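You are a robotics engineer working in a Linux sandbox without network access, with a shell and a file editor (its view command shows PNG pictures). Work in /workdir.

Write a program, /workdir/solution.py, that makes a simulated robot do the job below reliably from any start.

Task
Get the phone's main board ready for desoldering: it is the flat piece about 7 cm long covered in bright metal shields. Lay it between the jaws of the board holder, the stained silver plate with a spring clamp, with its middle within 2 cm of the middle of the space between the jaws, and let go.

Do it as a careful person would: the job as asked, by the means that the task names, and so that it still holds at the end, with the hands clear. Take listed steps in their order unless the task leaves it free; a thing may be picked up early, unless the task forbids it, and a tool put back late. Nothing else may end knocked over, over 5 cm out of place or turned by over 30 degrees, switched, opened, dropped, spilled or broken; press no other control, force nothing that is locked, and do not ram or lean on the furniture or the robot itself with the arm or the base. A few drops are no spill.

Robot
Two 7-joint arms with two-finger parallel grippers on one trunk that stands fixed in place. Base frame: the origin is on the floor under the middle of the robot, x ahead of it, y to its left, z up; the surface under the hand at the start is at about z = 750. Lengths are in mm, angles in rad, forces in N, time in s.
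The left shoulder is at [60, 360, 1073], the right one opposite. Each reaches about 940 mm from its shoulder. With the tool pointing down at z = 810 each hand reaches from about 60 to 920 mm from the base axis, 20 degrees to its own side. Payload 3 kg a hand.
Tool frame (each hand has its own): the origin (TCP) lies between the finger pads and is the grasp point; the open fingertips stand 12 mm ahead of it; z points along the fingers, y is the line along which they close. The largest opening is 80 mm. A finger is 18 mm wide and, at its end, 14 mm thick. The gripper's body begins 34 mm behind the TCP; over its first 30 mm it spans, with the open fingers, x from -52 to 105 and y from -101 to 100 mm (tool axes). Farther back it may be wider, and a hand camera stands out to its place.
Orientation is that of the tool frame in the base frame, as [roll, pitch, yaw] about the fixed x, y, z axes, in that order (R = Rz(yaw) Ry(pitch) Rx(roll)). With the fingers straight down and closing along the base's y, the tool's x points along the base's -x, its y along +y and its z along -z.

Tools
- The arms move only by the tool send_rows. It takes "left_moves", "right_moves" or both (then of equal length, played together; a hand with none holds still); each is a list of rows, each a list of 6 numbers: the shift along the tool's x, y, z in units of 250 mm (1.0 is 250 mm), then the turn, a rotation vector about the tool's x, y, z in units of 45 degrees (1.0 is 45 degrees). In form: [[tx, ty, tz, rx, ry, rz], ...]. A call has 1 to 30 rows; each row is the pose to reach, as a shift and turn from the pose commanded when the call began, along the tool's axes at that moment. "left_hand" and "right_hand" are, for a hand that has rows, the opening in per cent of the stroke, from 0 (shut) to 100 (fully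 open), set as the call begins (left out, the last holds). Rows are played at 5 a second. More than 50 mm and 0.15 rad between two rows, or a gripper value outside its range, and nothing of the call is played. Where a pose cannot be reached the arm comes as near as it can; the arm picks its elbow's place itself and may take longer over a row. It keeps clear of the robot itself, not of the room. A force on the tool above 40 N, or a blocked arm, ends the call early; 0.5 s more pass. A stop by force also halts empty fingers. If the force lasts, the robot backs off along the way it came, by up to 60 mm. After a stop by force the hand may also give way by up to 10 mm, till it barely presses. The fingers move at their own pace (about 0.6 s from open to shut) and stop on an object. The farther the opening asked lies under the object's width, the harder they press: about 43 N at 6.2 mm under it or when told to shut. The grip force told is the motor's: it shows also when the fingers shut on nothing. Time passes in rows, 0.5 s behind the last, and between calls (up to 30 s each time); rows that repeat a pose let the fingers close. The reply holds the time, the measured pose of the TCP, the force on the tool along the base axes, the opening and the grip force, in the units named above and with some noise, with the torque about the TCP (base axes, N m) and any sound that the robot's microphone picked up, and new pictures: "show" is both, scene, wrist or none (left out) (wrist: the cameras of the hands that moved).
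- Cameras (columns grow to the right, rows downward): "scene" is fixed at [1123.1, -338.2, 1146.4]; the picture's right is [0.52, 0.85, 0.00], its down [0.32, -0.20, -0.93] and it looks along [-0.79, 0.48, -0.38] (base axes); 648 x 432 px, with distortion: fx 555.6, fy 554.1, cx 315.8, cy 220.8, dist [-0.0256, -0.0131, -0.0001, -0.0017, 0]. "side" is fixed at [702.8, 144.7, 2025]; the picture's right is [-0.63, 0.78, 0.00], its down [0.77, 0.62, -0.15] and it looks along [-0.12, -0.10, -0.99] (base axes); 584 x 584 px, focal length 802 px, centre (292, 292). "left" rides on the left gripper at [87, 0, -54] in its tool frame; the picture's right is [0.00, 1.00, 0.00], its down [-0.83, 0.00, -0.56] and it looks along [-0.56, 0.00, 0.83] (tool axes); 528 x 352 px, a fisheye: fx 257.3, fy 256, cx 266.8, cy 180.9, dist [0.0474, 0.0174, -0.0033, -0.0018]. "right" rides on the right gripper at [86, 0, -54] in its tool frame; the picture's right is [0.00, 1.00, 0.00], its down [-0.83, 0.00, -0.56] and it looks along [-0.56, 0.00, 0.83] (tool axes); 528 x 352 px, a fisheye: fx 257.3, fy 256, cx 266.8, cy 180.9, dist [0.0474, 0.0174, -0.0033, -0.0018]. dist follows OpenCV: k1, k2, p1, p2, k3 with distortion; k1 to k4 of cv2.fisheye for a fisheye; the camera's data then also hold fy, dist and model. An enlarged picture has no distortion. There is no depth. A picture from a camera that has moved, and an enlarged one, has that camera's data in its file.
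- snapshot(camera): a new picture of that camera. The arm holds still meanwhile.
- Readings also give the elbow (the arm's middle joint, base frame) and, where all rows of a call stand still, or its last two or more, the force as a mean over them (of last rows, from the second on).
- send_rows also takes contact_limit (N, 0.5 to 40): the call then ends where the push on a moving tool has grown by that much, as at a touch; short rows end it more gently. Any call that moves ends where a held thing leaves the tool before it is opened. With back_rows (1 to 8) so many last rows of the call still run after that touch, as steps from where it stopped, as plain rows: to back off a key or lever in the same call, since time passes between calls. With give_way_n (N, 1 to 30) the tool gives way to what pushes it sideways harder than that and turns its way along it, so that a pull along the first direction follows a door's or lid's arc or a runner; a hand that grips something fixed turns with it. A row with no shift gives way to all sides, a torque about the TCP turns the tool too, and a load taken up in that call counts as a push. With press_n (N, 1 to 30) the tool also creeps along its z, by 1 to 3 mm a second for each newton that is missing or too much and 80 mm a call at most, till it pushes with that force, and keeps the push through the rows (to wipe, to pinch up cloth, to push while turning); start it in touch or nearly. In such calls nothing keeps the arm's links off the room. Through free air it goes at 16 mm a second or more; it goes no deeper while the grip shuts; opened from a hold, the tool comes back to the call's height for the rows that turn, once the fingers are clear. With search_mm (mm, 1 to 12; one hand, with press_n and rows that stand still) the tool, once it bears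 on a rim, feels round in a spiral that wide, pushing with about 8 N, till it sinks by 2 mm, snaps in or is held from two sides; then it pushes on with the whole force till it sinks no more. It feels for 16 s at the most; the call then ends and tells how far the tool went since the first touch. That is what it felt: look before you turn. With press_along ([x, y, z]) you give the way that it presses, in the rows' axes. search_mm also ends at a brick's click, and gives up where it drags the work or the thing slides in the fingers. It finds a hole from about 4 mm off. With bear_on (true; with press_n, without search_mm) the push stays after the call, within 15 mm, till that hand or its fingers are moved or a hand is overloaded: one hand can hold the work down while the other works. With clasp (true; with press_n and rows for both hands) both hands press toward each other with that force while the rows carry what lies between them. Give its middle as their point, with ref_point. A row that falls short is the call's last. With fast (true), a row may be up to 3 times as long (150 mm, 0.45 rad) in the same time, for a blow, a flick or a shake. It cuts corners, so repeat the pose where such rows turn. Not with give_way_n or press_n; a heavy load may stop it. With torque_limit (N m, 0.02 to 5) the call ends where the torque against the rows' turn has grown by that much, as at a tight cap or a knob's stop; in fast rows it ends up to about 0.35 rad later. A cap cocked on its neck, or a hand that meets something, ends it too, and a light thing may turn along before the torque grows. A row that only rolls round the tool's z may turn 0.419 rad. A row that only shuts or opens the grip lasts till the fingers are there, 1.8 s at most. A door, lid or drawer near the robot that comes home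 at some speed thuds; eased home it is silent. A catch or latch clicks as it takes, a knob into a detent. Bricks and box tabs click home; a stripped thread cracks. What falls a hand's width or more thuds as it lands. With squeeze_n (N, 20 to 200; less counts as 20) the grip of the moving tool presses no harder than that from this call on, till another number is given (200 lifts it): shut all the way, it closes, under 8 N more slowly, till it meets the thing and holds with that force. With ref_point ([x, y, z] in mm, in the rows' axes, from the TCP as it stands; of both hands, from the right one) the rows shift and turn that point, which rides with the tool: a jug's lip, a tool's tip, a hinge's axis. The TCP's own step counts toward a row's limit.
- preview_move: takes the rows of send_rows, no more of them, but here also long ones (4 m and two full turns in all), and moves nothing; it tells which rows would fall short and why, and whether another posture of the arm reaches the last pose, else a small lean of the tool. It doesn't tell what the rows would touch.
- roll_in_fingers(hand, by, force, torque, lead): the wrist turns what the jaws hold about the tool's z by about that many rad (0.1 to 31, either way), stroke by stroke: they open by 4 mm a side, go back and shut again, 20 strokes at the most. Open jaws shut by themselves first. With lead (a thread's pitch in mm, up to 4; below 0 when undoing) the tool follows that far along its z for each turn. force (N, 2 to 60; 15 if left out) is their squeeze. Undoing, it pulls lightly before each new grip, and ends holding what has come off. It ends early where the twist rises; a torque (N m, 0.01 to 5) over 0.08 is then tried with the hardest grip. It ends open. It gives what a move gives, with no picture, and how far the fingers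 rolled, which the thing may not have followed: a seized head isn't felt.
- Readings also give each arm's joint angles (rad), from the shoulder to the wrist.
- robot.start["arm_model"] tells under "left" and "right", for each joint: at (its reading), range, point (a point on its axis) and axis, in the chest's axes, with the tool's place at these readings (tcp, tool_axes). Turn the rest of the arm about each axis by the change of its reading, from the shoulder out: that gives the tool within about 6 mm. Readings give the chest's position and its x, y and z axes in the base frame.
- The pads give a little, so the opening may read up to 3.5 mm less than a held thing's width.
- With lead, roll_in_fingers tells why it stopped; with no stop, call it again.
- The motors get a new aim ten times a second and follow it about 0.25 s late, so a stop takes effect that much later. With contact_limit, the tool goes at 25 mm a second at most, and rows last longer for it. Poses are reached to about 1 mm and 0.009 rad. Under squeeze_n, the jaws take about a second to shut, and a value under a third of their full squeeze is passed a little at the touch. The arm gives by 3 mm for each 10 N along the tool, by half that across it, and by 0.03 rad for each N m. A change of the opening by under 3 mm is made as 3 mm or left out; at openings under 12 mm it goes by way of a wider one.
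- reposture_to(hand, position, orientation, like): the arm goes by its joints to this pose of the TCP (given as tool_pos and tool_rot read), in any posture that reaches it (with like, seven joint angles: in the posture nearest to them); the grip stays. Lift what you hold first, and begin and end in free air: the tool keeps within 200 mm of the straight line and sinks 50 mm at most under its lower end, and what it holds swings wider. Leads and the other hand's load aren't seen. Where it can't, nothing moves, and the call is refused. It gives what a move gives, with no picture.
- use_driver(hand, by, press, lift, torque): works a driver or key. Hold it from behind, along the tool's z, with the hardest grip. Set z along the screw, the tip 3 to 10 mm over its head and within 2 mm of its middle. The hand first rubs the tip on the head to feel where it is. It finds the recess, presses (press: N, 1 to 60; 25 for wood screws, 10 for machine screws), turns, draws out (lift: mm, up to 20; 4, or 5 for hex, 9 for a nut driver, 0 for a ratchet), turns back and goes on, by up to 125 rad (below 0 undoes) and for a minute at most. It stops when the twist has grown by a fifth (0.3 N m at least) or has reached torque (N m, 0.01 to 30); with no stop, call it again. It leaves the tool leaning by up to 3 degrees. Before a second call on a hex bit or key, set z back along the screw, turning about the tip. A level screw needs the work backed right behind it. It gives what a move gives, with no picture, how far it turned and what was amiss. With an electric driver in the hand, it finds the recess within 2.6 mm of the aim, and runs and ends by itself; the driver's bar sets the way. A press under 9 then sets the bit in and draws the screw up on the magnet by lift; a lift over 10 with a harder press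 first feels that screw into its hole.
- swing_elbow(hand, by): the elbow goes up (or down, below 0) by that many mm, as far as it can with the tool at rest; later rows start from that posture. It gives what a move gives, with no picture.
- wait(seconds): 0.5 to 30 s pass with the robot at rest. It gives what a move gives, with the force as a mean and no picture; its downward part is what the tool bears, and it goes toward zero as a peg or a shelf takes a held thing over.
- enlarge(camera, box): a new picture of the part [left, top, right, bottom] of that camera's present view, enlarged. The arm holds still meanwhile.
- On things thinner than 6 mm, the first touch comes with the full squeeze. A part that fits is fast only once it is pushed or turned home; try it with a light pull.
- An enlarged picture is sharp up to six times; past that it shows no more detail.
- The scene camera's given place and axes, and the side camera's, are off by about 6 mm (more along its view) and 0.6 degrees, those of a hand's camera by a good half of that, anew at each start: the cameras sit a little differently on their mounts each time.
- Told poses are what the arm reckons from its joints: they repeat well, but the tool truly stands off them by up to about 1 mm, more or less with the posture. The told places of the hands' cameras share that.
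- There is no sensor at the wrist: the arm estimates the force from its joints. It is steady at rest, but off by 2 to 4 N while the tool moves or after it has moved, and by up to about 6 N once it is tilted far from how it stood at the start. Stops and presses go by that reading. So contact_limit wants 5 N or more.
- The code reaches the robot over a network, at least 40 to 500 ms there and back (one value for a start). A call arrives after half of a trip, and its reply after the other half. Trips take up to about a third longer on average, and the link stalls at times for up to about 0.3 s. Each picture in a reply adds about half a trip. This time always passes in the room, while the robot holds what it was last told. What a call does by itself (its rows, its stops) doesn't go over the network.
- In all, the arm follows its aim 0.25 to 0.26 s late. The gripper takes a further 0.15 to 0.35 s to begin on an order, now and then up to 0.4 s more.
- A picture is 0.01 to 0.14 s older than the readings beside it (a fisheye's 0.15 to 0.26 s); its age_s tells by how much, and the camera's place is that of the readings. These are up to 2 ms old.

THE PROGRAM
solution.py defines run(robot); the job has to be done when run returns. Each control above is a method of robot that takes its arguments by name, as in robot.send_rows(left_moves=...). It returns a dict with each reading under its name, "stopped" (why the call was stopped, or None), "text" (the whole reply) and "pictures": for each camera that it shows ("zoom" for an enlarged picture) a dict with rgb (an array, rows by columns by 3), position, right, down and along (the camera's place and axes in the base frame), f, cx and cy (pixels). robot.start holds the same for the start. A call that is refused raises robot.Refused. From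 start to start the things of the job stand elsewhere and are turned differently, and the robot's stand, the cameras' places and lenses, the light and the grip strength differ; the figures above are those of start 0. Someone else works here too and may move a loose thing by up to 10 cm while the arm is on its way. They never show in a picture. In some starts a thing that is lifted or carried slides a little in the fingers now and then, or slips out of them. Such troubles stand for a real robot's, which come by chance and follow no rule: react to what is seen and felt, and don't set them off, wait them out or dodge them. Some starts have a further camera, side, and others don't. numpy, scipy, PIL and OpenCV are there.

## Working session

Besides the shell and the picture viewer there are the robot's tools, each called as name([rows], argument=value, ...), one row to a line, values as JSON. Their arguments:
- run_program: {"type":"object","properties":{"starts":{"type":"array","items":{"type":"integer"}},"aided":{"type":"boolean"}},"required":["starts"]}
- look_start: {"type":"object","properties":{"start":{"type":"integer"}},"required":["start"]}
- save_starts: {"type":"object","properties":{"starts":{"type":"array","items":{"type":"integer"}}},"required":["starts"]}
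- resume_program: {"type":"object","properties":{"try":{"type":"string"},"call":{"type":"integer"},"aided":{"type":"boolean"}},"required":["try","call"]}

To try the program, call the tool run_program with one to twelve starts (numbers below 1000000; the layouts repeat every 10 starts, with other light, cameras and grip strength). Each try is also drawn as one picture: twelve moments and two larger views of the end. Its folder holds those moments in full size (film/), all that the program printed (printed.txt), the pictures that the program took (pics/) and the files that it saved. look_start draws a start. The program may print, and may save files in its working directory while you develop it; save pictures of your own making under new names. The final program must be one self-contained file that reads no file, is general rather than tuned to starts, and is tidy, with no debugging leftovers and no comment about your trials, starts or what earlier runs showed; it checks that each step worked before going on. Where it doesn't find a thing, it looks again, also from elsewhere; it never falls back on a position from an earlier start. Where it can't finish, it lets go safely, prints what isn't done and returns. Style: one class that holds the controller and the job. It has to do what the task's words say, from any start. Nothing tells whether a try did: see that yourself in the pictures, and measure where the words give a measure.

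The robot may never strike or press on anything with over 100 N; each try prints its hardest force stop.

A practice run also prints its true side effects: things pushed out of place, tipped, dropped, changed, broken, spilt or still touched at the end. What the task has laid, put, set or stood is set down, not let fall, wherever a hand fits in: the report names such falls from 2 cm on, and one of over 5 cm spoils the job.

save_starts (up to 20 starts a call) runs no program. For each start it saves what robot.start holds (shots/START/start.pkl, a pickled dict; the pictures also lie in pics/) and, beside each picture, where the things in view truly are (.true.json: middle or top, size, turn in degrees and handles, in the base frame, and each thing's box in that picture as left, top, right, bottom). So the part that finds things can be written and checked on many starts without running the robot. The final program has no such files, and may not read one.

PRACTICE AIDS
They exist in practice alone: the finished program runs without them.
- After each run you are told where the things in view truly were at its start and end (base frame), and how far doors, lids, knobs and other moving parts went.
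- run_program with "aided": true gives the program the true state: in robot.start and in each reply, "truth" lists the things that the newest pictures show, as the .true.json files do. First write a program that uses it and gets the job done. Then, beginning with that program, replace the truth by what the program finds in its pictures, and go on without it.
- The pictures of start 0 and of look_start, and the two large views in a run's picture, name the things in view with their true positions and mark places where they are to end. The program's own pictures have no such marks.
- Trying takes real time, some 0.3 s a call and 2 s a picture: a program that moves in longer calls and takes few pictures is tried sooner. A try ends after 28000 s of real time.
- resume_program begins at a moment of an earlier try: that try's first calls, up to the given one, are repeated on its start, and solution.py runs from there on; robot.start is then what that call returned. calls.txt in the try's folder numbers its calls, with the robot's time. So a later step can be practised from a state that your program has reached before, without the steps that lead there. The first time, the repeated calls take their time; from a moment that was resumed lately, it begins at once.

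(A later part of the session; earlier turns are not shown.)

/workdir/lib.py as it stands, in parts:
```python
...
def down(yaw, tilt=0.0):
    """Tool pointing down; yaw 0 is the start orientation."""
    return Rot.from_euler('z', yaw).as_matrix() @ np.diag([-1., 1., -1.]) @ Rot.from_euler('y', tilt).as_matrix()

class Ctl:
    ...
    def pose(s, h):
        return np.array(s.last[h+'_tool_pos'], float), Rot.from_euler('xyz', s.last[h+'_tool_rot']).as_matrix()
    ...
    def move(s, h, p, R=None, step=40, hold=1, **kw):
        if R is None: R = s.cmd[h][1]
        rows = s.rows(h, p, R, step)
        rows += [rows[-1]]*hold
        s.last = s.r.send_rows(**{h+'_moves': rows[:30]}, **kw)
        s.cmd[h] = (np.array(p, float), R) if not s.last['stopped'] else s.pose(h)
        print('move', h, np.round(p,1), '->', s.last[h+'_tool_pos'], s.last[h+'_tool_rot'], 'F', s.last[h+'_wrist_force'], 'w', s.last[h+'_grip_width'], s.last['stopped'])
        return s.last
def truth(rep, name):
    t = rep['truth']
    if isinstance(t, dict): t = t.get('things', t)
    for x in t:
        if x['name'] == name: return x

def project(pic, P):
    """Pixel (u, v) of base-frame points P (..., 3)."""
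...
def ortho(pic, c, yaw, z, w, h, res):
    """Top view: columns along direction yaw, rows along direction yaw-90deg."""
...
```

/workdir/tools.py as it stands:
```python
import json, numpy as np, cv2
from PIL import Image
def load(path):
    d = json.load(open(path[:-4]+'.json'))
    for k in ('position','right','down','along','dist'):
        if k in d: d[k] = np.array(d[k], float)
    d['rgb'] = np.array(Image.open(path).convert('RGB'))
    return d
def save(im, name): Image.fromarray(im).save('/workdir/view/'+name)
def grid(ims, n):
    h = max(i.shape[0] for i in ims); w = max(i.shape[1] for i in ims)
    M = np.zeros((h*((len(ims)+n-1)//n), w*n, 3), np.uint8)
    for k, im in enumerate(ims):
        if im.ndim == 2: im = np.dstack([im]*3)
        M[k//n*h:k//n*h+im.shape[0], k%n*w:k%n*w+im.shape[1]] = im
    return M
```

View /workdir/runs/003_start1/film.png

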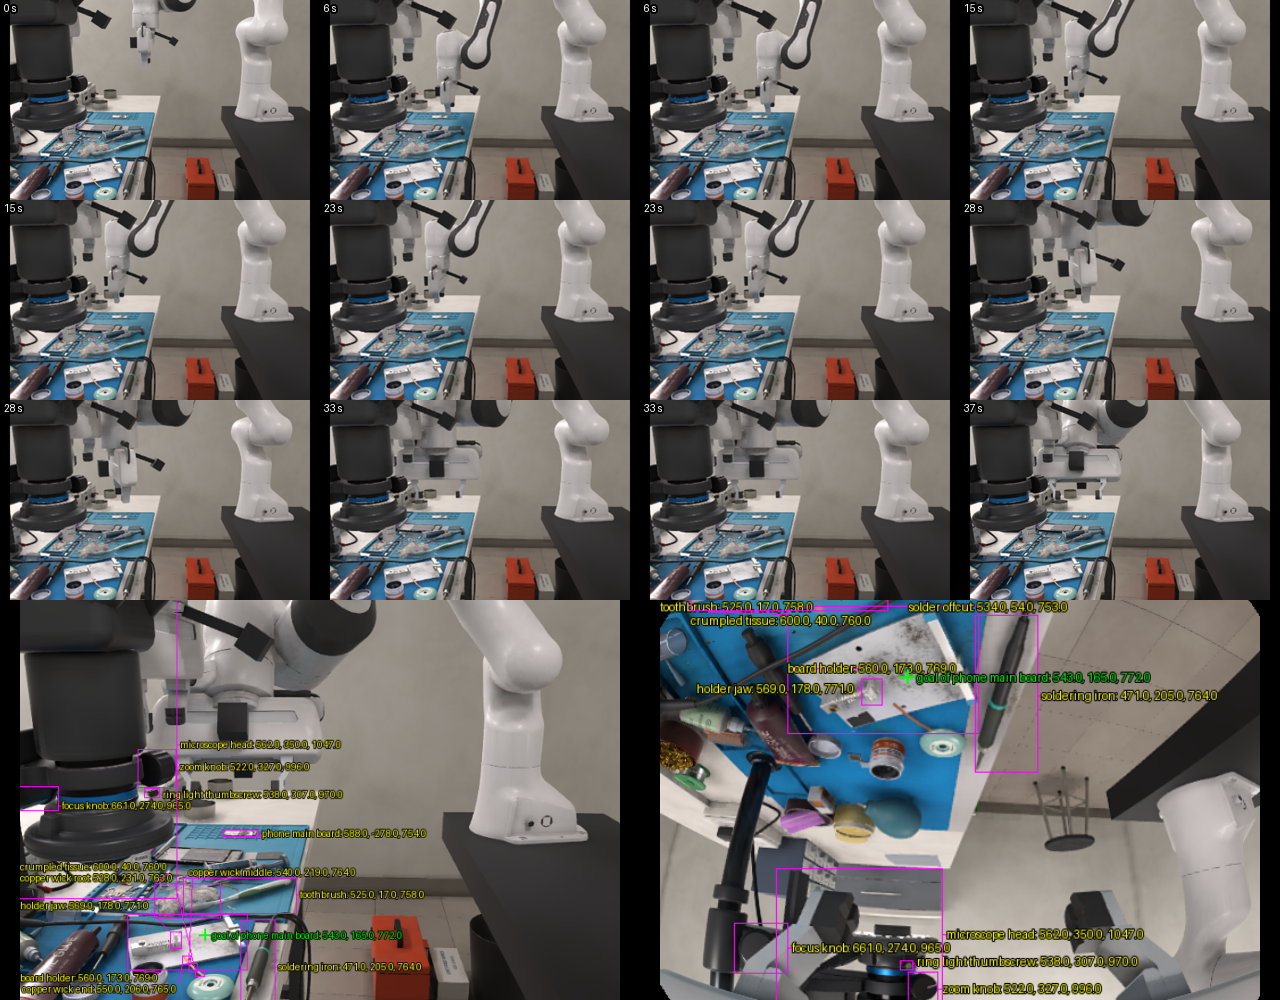

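```bash
cd /workdir; ls runs/003_start1/pics/*zoom.png runs/003_start1/film; python -c "
from tools import *; from lib import *
import glob
fs=sorted(glob.glob('runs/003_start1/pics/*zoom.png'))[:5]
ims=[ortho(load(f),[588,-278],0,755,90,64,0.15) for f in fs]+[load(fs[3])['rgb']]
save(grid(ims,3),'b.png')
"
```

```text
runs/003_start1/pics/003_zoom.png
runs/003_start1/pics/005_zoom.png
runs/003_start1/pics/008_zoom.png
runs/003_start1/pics/011_zoom.png
runs/003_start1/pics/016_zoom.png
runs/003_start1/pics/022_zoom.png
runs/003_start1/pics/025_zoom.png
runs/003_start1/pics/027_zoom.png
runs/003_start1/pics/030_zoom.png
runs/003_start1/pics/032_zoom.png
runs/003_start1/pics/034_zoom.png

runs/003_start1/film:
00_0s.png
01_6s.png
02_6s.png
03_15s.png
04_15s.png
05_23s.png
06_23s.png
07_28s.png
08_28s.png
09_33s.png
10_33s.png
11_37s.png
```

View /workdir/view/b.png

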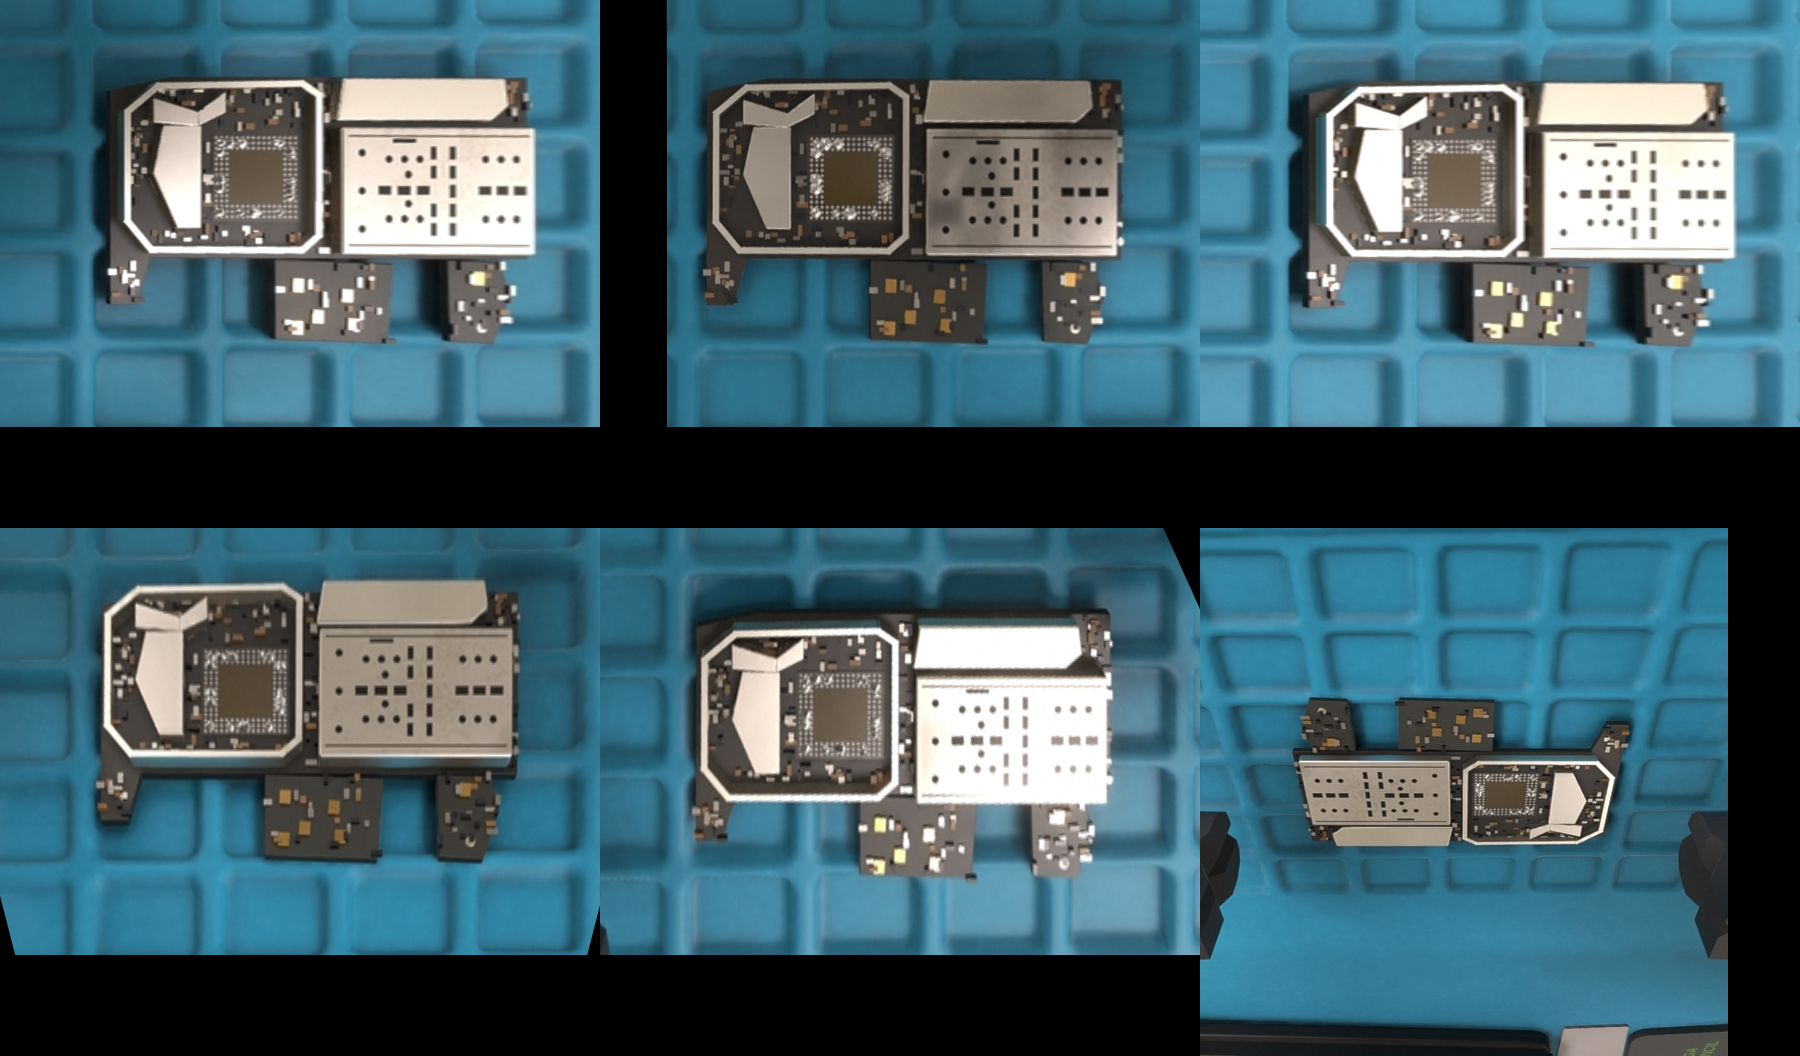

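```bash
cd /workdir; python -c "
from tools import *; from lib import *
import glob
fs=['runs/002_start0/pics/003_zoom.png','runs/002_start0/pics/006_zoom.png']
ims=[]
for z in (763,772):
  for f in fs:
    im=ortho(load(f),[543,265],np.radians(26),z,170,110,0.2)
    for x in range(-80,81,10):
        u=int(424.5+x*5); cv2.line(im,(u,268),(u,282),(255,0,0),1); cv2.putText(im,str(x),(u-10,540),0,0.4,(255,255,0))
    for y in range(-50,51,10):
        v=int(274.5+y*5); cv2.line(im,(418,v),(432,v),(255,0,0),1)
    ims.append(im)
save(grid(ims,2),'h.png')
"
```

```text
(no output)
```

View /workdir/view/h.png

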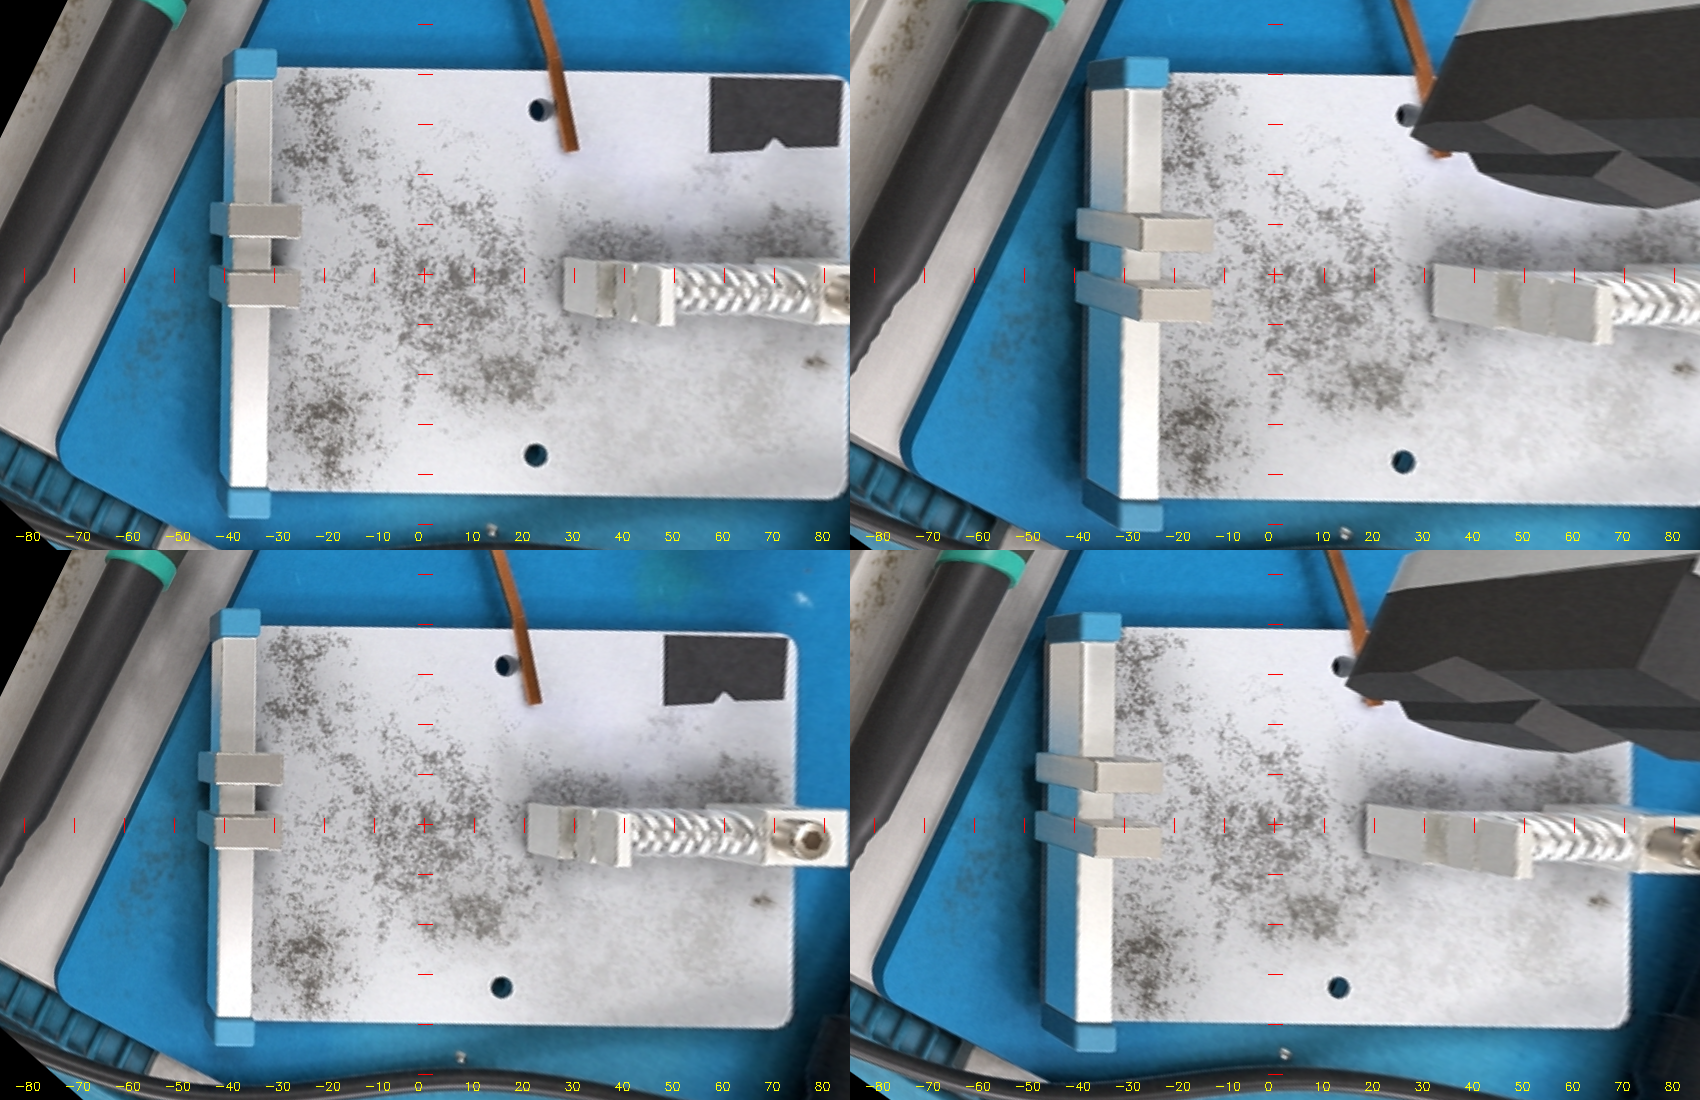

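```bash
cd /workdir; cat >> tools.py <<'EOF'
GOAL={0:(543,265),1:(543,165),2:(543,265),3:(543,215),4:(543,215),5:(493,215),6:(543,165),7:(543,215),8:(543,215),9:(543,265)}
BOARD={0:(612,-195),1:(588,-278),2:(607,-195),3:(584,-218),4:(581,-258),5:(543,-255),6:(609,-259),7:(617,-266),8:(616,-245),9:(587,-168)}
EOF
python -c "
from tools import *; from lib import *
ims=[]
def vert(pic,c,ex,w,h,res):
    u=(np.arange(int(w/res))-w/res/2)*res; v=(np.arange(int(h/res)))*res
    P=np.array([c[0],c[1],1300.])+u[None,:,None]*np.array(ex)+v[:,None,None]*np.array([0,0,-1.])
    uv=project(pic,P).astype(np.float32)
    return cv2.remap(pic['rgb'],uv[...,0],uv[...,1],cv2.INTER_LINEAR)
for s in (3,5,15,18,16,11):
    g=GOAL[s%10]; pic=load(f'shots/{s}/pics/000_scene.png')
    im=vert(pic,[g[0],g[1]+185],[1,0,0],600,560,1.0)
    for x in range(-300,300,50): cv2.line(im,(x+300,0),(x+300,560),(255,0,0),1); cv2.putText(im,str(x),(x+302,550),0,.4,(255,255,0))
    for z in range(750,1300,50): cv2.line(im,(0,1300-z),(600,1300-z),(0,160,0),1); cv2.putText(im,str(z),(2,1298-z),0,.4,(255,255,0))
    ims.append(im)
save(grid(ims,3),'ms.png')
"
```

```text
(no output)
```

View /workdir/view/ms.png

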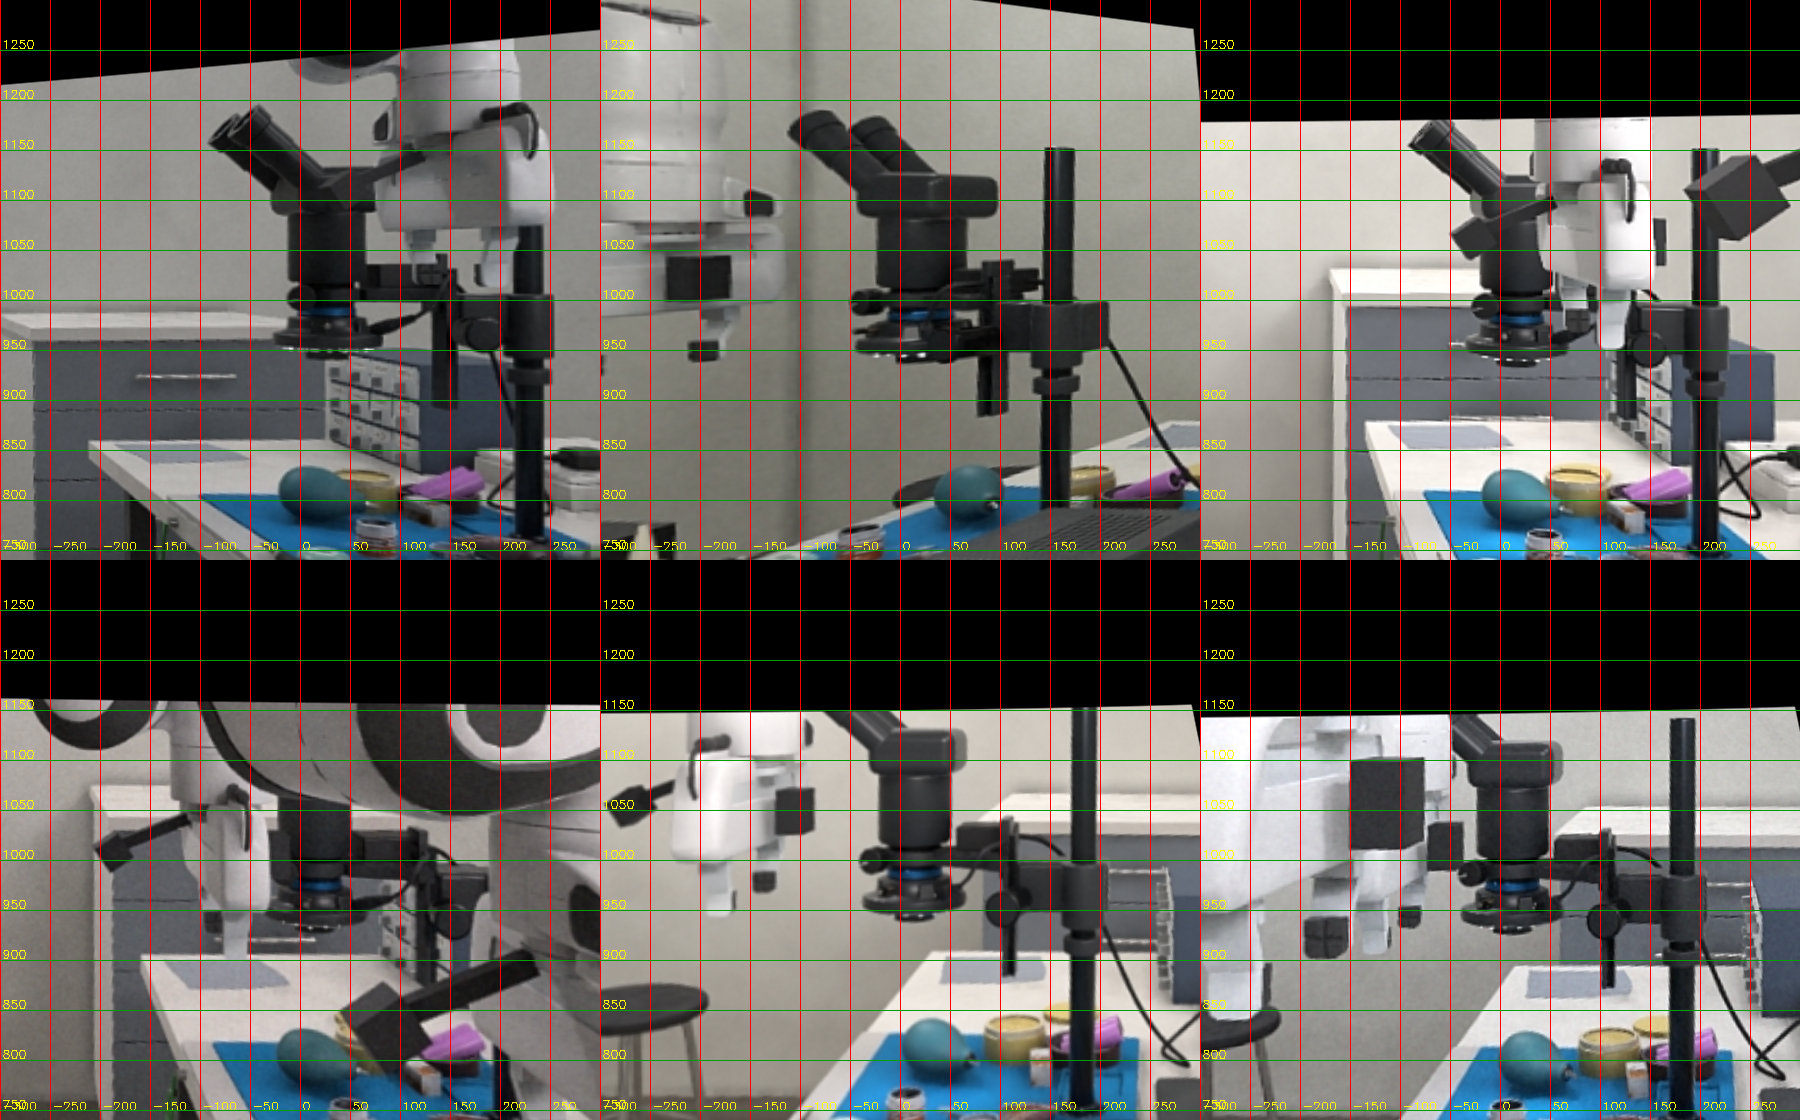

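```bash
cd /workdir; cat > body.py <<'EOF'
def zoom_on(robot, c, h, P, rad):
    pic = c.last['pictures'][h]
    uv = project(pic, P); d = np.linalg.norm(P - pic['position'])
    r = rad/d*257
    box = [max(0,uv[0]-r), max(0,uv[1]-r), min(528,uv[0]+r), min(352,uv[1]+r)]
    return robot.enlarge(camera=h, box=[int(b) for b in box])
def park(c):
    c.move('right', [520, -260, 960], down(0))
    p = c.cmd['left'][0]
    c.move('left', [p[0], 90, p[2]])
    c.move('left', [270, 90, 1000])
    c.move('left', [250, 450, 1000])
def run(robot):
    c = Ctl(robot)
    b = np.array(truth(robot.start, 'phone main board')['centre'])
    g = np.array(truth(robot.start, 'holder jaws')['top'])
    park(c)
    c.move('right', g + [-30, -120, 150], down(np.radians(26)))
    c.move('right', g + [0, 0, 45], down(np.radians(26)), show='wrist'); zoom_on(robot, c, 'right', g, 60)
    c.move('right', g + [0, -20, 60], down(np.radians(70)), show='wrist'); zoom_on(robot, c, 'right', g, 60)
    c.move('right', g + [0, 0, 35], down(np.radians(116)), show='wrist'); zoom_on(robot, c, 'right', g, 60)
    for tilt in (0.3, 0.5):
        c.move('right', g + [10, -20, 48], down(np.radians(116), -tilt), show='wrist'); zoom_on(robot, c, 'right', g, 50)
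    c.move('right', g + [0, -60, 80], down(np.radians(90)))
    c.move('right', [520, -150, 870], down(np.radians(90)), show='wrist')
    b = np.array(truth(c.last, 'phone main board')['centre'])
    p = b + [0, 5, 0]
    c.move('right', p + [0,0,40], show='wrist')
    c.move('right', p + [0,0,18], show='both')
    r = c.move('right', p + [0,0,6], step=2, contact_limit=5, show='both'); print(r['text'])
    p = c.pose('right')[0]
    r = c.move('right', p + [0,0,0.5], hold=2)
    r = c.move('right', c.cmd['right'][0], hold=8, right_hand=0, squeeze_n=25, show='wrist'); print(r['text'])
    c.move('right', p + [0,0,20], step=5, show='both'); zoom_on(robot, c, 'right', p+[0,0,10], 50)
    print(truth(c.last, 'phone main board'))
    c.move('right', p + [0,0,60], step=20)
    ax = np.array([.899,.438,0])
    t = g + ax*(-3) 
    c.move('right', [500,-100,826], down(np.radians(26)), step=25, show='wrist')
    c.move('right', [t[0]-30,t[1]-80,826], step=25, show='wrist')
    c.move('right', [t[0],t[1],815], step=25, show='wrist')
    bb = truth(c.last, 'phone main board'); print(bb)
    off = np.array(bb['centre']) - c.pose('right')[0]; print(off)
    t = t - off
    c.move('right', [t[0],t[1],795], step=10, show='wrist')
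    r = c.move('right', [t[0],t[1],770], step=2, contact_limit=5, show='both'); print(r['text']); print(truth(c.last, 'phone main board'))
    p = c.pose('right')[0]
    c.move('right', p, hold=5, right_hand=90, show='wrist'); print(truth(c.last, 'phone main board'))
    c.move('right', p+[0,0,50], step=10, show='both'); print(truth(c.last, 'phone main board'))
    zoom_on(robot, c, 'right', g, 60)
    c.move('right', g + [10, -20, 48], down(np.radians(116), -0.5), show='wrist'); zoom_on(robot, c, 'right', g, 50)
EOF
cat lib.py body.py > solution.py
```

```text
(no output)
```

run_program(starts=[1], aided=true)

```text
start 1: the program ran to its end; ended at 58 s after 35 calls; force stops 0; side effects: none; picture: runs/004_start1/film.png
truly, at the start (base frame, mm): phone main board middle [588.0, -278.0, 754.0], turned -90.0 degrees; holder jaws top [543.0, 165.0, 772.0], turned -64.0 degrees; focus knob middle [661.0, 274.0, 965.0], turned to -0.2 degrees (shut -300.0, open 300.0); ring light thumbscrew middle [538.0, 307.0, 971.0], turned to -0.0 degrees (shut 0.0, open 360.0); zoom knob middle [522.0, 327.0, 997.0], turned to 0.0 degrees (shut 0.0, open 270.0); microscope head middle [562.0, 350.0, 1048.0], slid to -0.0 (shut -20.0, open 20.0); ring light switch middle [630.0, 388.0, 1023.0], turned to 44.0 degrees (shut 0.0, open 44.0); stencil case middle [512.0, -150.0, 754.0], turned -90.0 degrees; plastic pry pick middle [545.0, -150.0, 753.0], turned -90.0 degrees; flux syringe cap middle [529.0, -90.0, 762.0], turned 118.0 degrees; holder jaw middle [569.0, 178.0, 771.0], slid to -3.0 (shut -3.0, open 8.0); glue tube cap middle [666.0, 176.0, 776.0], turned 174.0 degrees; earpiece speaker middle [554.0, -102.0, 754.0], turned -89.0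 degrees; grey screwdriver middle [528.0, -57.0, 761.0], turned 125.0 degrees; glue tube middle [672.0, 235.0, 772.0], turned 174.0 degrees; black screwdriver middle [644.0, 184.0, 768.0], turned -174.0 degrees
truly, at the end (base frame, mm): phone main board middle [546.0, -208.0, 754.0], turned -63.0 degrees; holder jaws top [543.0, 165.0, 772.0], turned -64.0 degrees; holder jaw middle [569.0, 178.0, 771.0], slid to -3.0 (shut -3.0, open 8.0); board holder middle [560.0, 173.0, 769.0], turned -64.0 degrees; copper wick end middle [550.0, 206.0, 765.0], turned to 0.0 degrees (shut -60.0, open 60.0); copper wick middle middle [540.0, 219.0, 764.0], turned to 0.2 degrees (shut -60.0, open 60.0); copper wick root middle [528.0, 231.0, 763.0], turned to 2.2 degrees (shut -60.0, open 60.0); black screwdriver middle [644.0, 184.0, 768.0], turned -174.0 degrees; soldering iron middle [471.0, 205.0, 764.0], turned 180.0 degrees; solder offcut middle [534.0, 54.0, 753.0], turned -90.0 degrees; glue tube cap middle [666.0, 176.0, 776.0], turned 174.0 degrees; crumpled tissue middle [600.0, 40.0, 760.0]; solder wick spool middle [511.0, 255.0, 764.0], turned -90.0 degrees; solder paste jar middle [566.0, 270.0, 775.0], turned 10.0 degrees; toothbrush middle [525.0, 17.0, 758.0], turned 129.0 degrees; charging socket middle [667.0, 67.0, 754.0], turned -90.0 degrees
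truly, parts that move: focus knob turns from -300 (shut) to 300 (open) degrees: -0.2 at the start, -0.2 to -0.2 on the way, -0.2 at the end; ring light thumbscrew turns from 0 (shut) to 360 (open) degrees: -0 at the start, -0 to -0 on the way, -0 at the end; zoom knob turns from 0 (shut) to 270 (open) degrees: 0 at the start, 0 to 0 on the way, 0 at the end; microscope head slides from -20 (shut) to 20 (open) mm: -0 at the start, -0 to -0 on the way, -0 at the end; ring light switch turns from 0 (shut) to 44 (open) degrees: 44 at the start, 44 to 44 on the way, 44 at the end; holder jaw slides from -3 (shut) to 8 (open) mm: -3 at the start, -3 to -3 on the way, -3 at the end; copper wick end turns from -60 (shut) to 60 (open) degrees: 0 at the start, 0 to 0 on the way, 0 at the end; copper wick middle turns from -60 (shut) to 60 (open) degrees: 0.2 at the start, 0.2 to 0.2 on the way, 0.2 at the end
41.9, 163.3, 814.7] [3.14, -0.002, -2.69] F [0.1, 1.0, -1.6] w 0.0 None
{'name': 'phone main board', 'centre': [546.0, -208.0, 754.0], 'size': [40.0, 62.0, 3.0], 'yaw': -63.0, 'tilt': 0, 'foot_top_z': [753.0, 756.0]}
[   4.1 -371.3  -60.7]
move right [536.2 535.  795. ] -> [541.8, 251.4, 810.3] [-3.14, -0.005, -2.693] F [-0.4, 1.4, 0.0] w 0.0 stopped in row 11 (right hand): the arm was blocked; the commanded pose is now the measured one
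move right [536.2 535.  770. ] -> [542.8, 251.5, 810.1] [-3.14, -0.005, -2.693] F [0.2, 0.9, 1.7] w 0.0 stopped in row 3 (right hand): the arm was blocked (hand on something outside); the commanded pose is now the measured one
time: 50.0
left_tool_pos: [259.1, 296.5, 1000.9]
left_tool_rot: [3.14, -0.004, -3.141]
left_wrist_force: [-1.1, -0.9, -0.6]
left_moment: [-0.06, -0.14, 0.14]
left_grip_width: 80.0
left_grasp_force: 0.0
left_joint angles: [1.241, -1.719, -0.899, 3.033, -0.913, 1.789, 1.157]
left_elbow: [18.0, 684.1, 1077.1]
right_tool_pos: [542.8, 251.5, 810.1]
right_tool_rot: [-3.14, -0.005, -2.693]
right_wrist_force: [0.2, 0.9, 1.7]
right_moment: [-0.11, -0.1, -0.11]
right_grip_width: 0.0
right_grasp_force: 17.9
right_joint angles: [0.784, 1.119, 0.211, 0.99, -0.218, 1.058, 0.538]
right_elbow: [274.0, -122.0, 1138.1]
right joints allow a turn about the tool's z of: [1.745, -4.363]
the right wrist leant on something, up to 30 N
chest position: [-0.1, -0.2, 1073.0]
chest axes: [[1.0, 0.0, 0.0001], [0.0, 1.0, 0.0002], [-0.0001, -0.0002, 1.0]]
stops so far: 2
stopped in row 3 (right hand): the arm was blocked (hand on something outside); the commanded pose is now the measured one
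{'name': 'phone main board', 'centre': [546.0, -208.0, 754.0], 'size': [40.0, 62.0, 3.0], 'yaw': -63.0, 'tilt': 0, 'foot_top_z': [753.0, 756.0]}
move right [542.8 251.5 810.1] -> [543.7, 251.5, 809.9] [-3.138, -0.005, -2.698] F [0.3, 1.3, 1.5] w 72.0 None
{'name': 'phone main board', 'centre': [546.0, -208.0, 754.0], 'size': [40.0, 62.0, 3.0], 'yaw': -63.0, 'tilt': 0, 'foot_top_z': [753.0, 756.0]}
move right [542.8 251.5 860.1] -> [542.6, 252.2, 816.2] [-3.142, -0.004, -2.696] F [0.1, 1.1, -1.1] w 72.0 stopped in row 3 (right hand): the arm was blocked; the commanded pose is now the measured one
{'name': 'phone main board', 'centre': [546.0, -208.0, 754.0], 'size': [40.0, 62.0, 3.0], 'yaw': -63.0, 'tilt': 0, 'foot_top_z': [753.0, 756.0]}
move right [553. 145. 820.] -> [553.1, 144.0, 819.9] [-3.138, 0.501, -1.119] F [-1.0, 2.5, -0.6] w 72.0 None
```

```bash
cd /workdir; grep -E "^move|name" runs/004_start1/printed.txt | cut -c1-260 | head -28; ls runs/004_start1/pics/*png | xargs -n1 basename | tr '\n' ' '; python -c "
from tools import *; from lib import *
import glob
fs=sorted(glob.glob('runs/004_start1/pics/*zoom.png'))[:6]
save(grid([load(f)['rgb'] for f in fs],3),'b.png')
"
```

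```text
move right [ 520 -260  960] -> [519.6, -259.6, 959.0] [3.142, 0.0, -3.14] F [-0.3, 1.2, 0.7] w 80.0 None
move left [ 604.6   90.  1026.6] -> [604.5, 89.9, 1026.3] [3.14, -0.002, 3.14] F [-0.5, 0.8, 1.4] w 80.0 None
move left [ 270   90 1000] -> [270.4, 90.4, 1000.0] [3.14, 0.0, 3.142] F [-0.5, -0.4, 0.4] w 80.0 None
move left [ 250  450 1000] -> [259.4, 296.3, 1000.6] [-3.138, -0.003, 3.14] F [-0.1, -0.7, -0.6] w 80.0 None
move right [513.  45. 922.] -> [512.6, 45.8, 922.2] [3.138, -0.004, -2.689] F [-0.8, 1.1, 0.2] w 80.0 None
move right [543. 165. 817.] -> [542.5, 165.3, 816.6] [-3.14, -0.001, -2.684] F [-0.7, 1.5, 0.9] w 80.0 None
move right [543. 145. 832.] -> [542.7, 145.3, 832.3] [-3.14, 0.0, -1.92] F [-1.0, 1.9, -0.2] w 80.0 None
move right [543. 165. 807.] -> [542.4, 165.2, 806.7] [3.141, 0.0, -1.115] F [-0.7, 0.0, 1.1] w 80.0 None
move right [553. 145. 820.] -> [552.8, 145.2, 819.9] [3.141, 0.295, -1.115] F [-0.4, 1.4, -1.0] w 80.0 None
move right [553. 145. 820.] -> [552.4, 145.0, 819.4] [-3.14, 0.499, -1.115] F [-1.4, 2.8, -0.4] w 80.0 None
move right [543. 105. 852.] -> [542.8, 104.8, 852.3] [-3.136, 0.003, -1.567] F [-1.1, 2.0, -0.5] w 80.0 None
move right [ 520 -150  870] -> [519.9, -149.6, 869.6] [3.142, 0.002, -1.567] F [-0.7, 2.3, 1.7] w 80.0 None
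move right [ 588. -273.  794.] -> [587.8, -272.6, 793.5] [3.142, 0.002, -1.567] F [-0.4, 2.4, 0.8] w 80.0 None
move right [ 588. -273.  772.] -> [587.5, -272.6, 771.5] [3.142, 0.002, -1.566] F [-1.3, 0.2, -0.1] w 80.0 None
move right [ 588. -273.  760.] -> [587.5, -272.5, 765.7] [3.142, 0.0, -1.567] F [-1.3, 0.4, 0.0] w 80.0 stopped in row 6 (right hand): the force on the tool changed by as much as was asked; the commanded pose now lies on the row's line, as far along as the too
move right [ 587.5 -272.5  766.2] -> [587.6, -272.5, 765.7] [3.142, 0.002, -1.567] F [-1.2, 0.8, -0.6] w 80.0 None
move right [ 587.5 -272.5  766.2] -> [587.6, -272.5, 765.7] [3.142, 0.002, -1.567] F [-1.3, 0.6, -0.7] w 0.0 None
move right [ 587.5 -272.5  785.7] -> [587.7, -272.5, 785.4] [3.142, 0.002, -1.567] F [-0.6, 1.1, 0.1] w 0.0 None
{'name': 'phone main board', 'centre': [546.0, -208.0, 754.0], 'size': [40.0, 62.0, 3.0], 'yaw': -63.0, 'tilt': 0, 'foot_top_z': [753.0, 756.0]}
move right [ 587.5 -272.5  825.7] -> [587.9, -273.0, 825.6] [3.142, 0.002, -1.567] F [-0.1, 1.6, -0.7] w 0.0 None
move right [ 500 -100  826] -> [501.1, -100.2, 825.9] [3.138, 0.002, -2.692] F [-0.7, 0.9, -0.4] w 0.0 None
move right [510.3  83.7 826. ] -> [511.4, 83.5, 826.0] [3.14, -0.002, -2.69] F [-0.7, 1.3, -0.1] w 0.0 None
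move right [540.3 163.7 815. ] -> [541.9, 163.3, 814.7] [3.14, -0.002, -2.69] F [0.1, 1.0, -1.6] w 0.0 None
{'name': 'phone main board', 'centre': [546.0, -208.0, 754.0], 'size': [40.0, 62.0, 3.0], 'yaw': -63.0, 'tilt': 0, 'foot_top_z': [753.0, 756.0]}
move right [536.2 535.  795. ] -> [541.8, 251.4, 810.3] [-3.14, -0.005, -2.693] F [-0.4, 1.4, 0.0] w 0.0 stopped in row 11 (right hand): the arm was blocked; the commanded pose is now the measured one
move right [536.2 535.  770. ] -> [542.8, 251.5, 810.1] [-3.14, -0.005, -2.693] F [0.2, 0.9, 1.7] w 0.0 stopped in row 3 (right hand): the arm was blocked (hand on something outside); the commanded pose is now the measured one
{'name': 'phone main board', 'centre': [546.0, -208.0, 754.0], 'size': [40.0, 62.0, 3.0], 'yaw': -63.0, 'tilt': 0, 'foot_top_z': [753.0, 756.0]}
move right [542.8 251.5 810.1] -> [543.7, 251.5, 809.9] [-3.138, -0.005, -2.698] F [0.3, 1.3, 1.5] w 72.0 None
000_left.png 000_right.png 000_scene.png 000_side.png 008_right.png 009_zoom.png 010_right.png 011_zoom.png 012_right.png 014_zoom.png 015_right.png 016_zoom.png 017_right.png 018_zoom.png 021_right.png 022_right.png 023_right.png 023_scene.png 024_right.png 024_scene.png 026_right.png 027_right.png 027_scene.png 028_zoom.png 030_right.png 031_right.png 033_right.png 034_right.png 035_right.png 035_scene.png 036_right.png 037_right.png 037_scene.png 038_zoom.png 039_right.png 040_zoom.png 
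```

View /workdir/view/b.png

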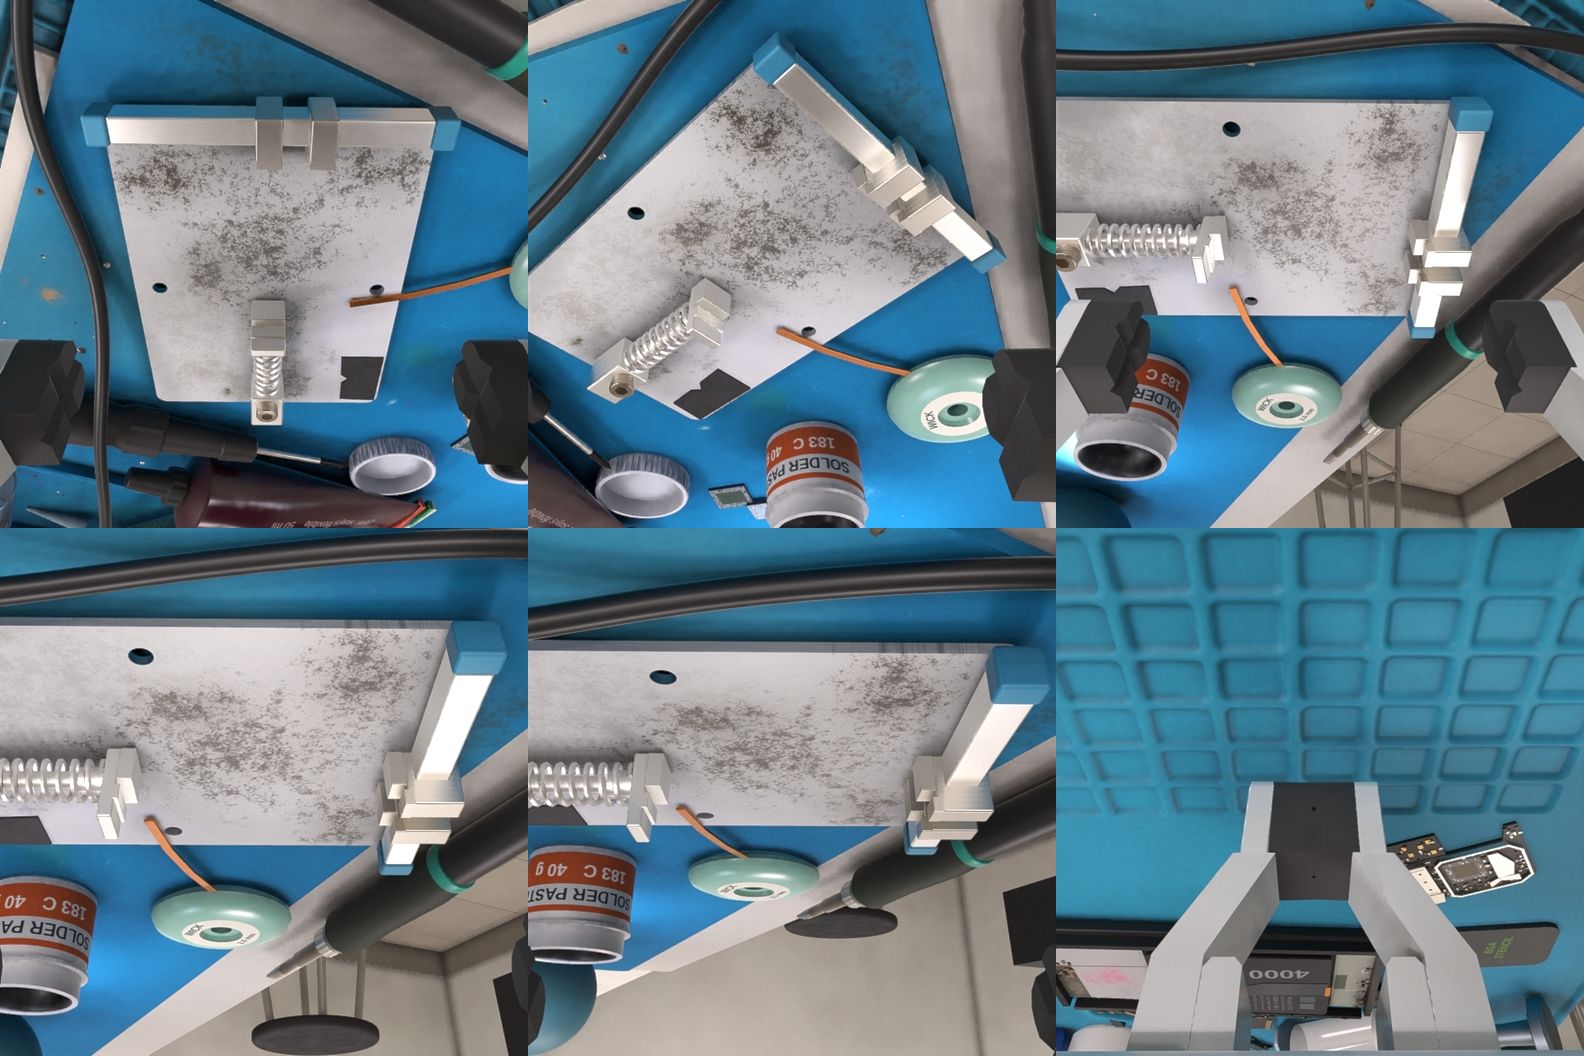

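```bash
cd /workdir; python -c "
from tools import *; from lib import *
ax=np.array([np.cos(np.radians(26)),np.sin(np.radians(26)),0]); lat=np.array([-ax[1],ax[0],0]); g=np.array([543,165,0.])
def vert(pic,off,res=0.06):
    u=np.arange(-52,52,res); v=np.arange(784,758,-res)
    P=g+off*lat+u[None,:,None]*ax+v[:,None,None]*np.array([0,0,1.])
    uv=project(pic,P).astype(np.float32)
    im=cv2.remap(pic['rgb'],uv[...,0],uv[...,1],cv2.INTER_CUBIC)
    for x in range(-50,51,5):
        c=int((x+52)/res); cv2.line(im,(c,0),(c,20),(255,0,0),1); cv2.putText(im,str(x),(c+2,30),0,.4,(255,0,0))
        for z in range(760,784,2): cv2.circle(im,(c,int((784-z)/res)),1,(255,0,0),-1)
    for z in range(760,784,2): cv2.putText(im,str(z),(860,int((784-z)/res)+4),0,.4,(255,0,0))
    return im
ims=[vert(load(f'runs/004_start1/pics/{n}_zoom.png'),o) for n,o in (('018',-5),('016',-5),('014',-5))]
save(grid(ims,1),'h.png')
"
```

```text
(no output)
```

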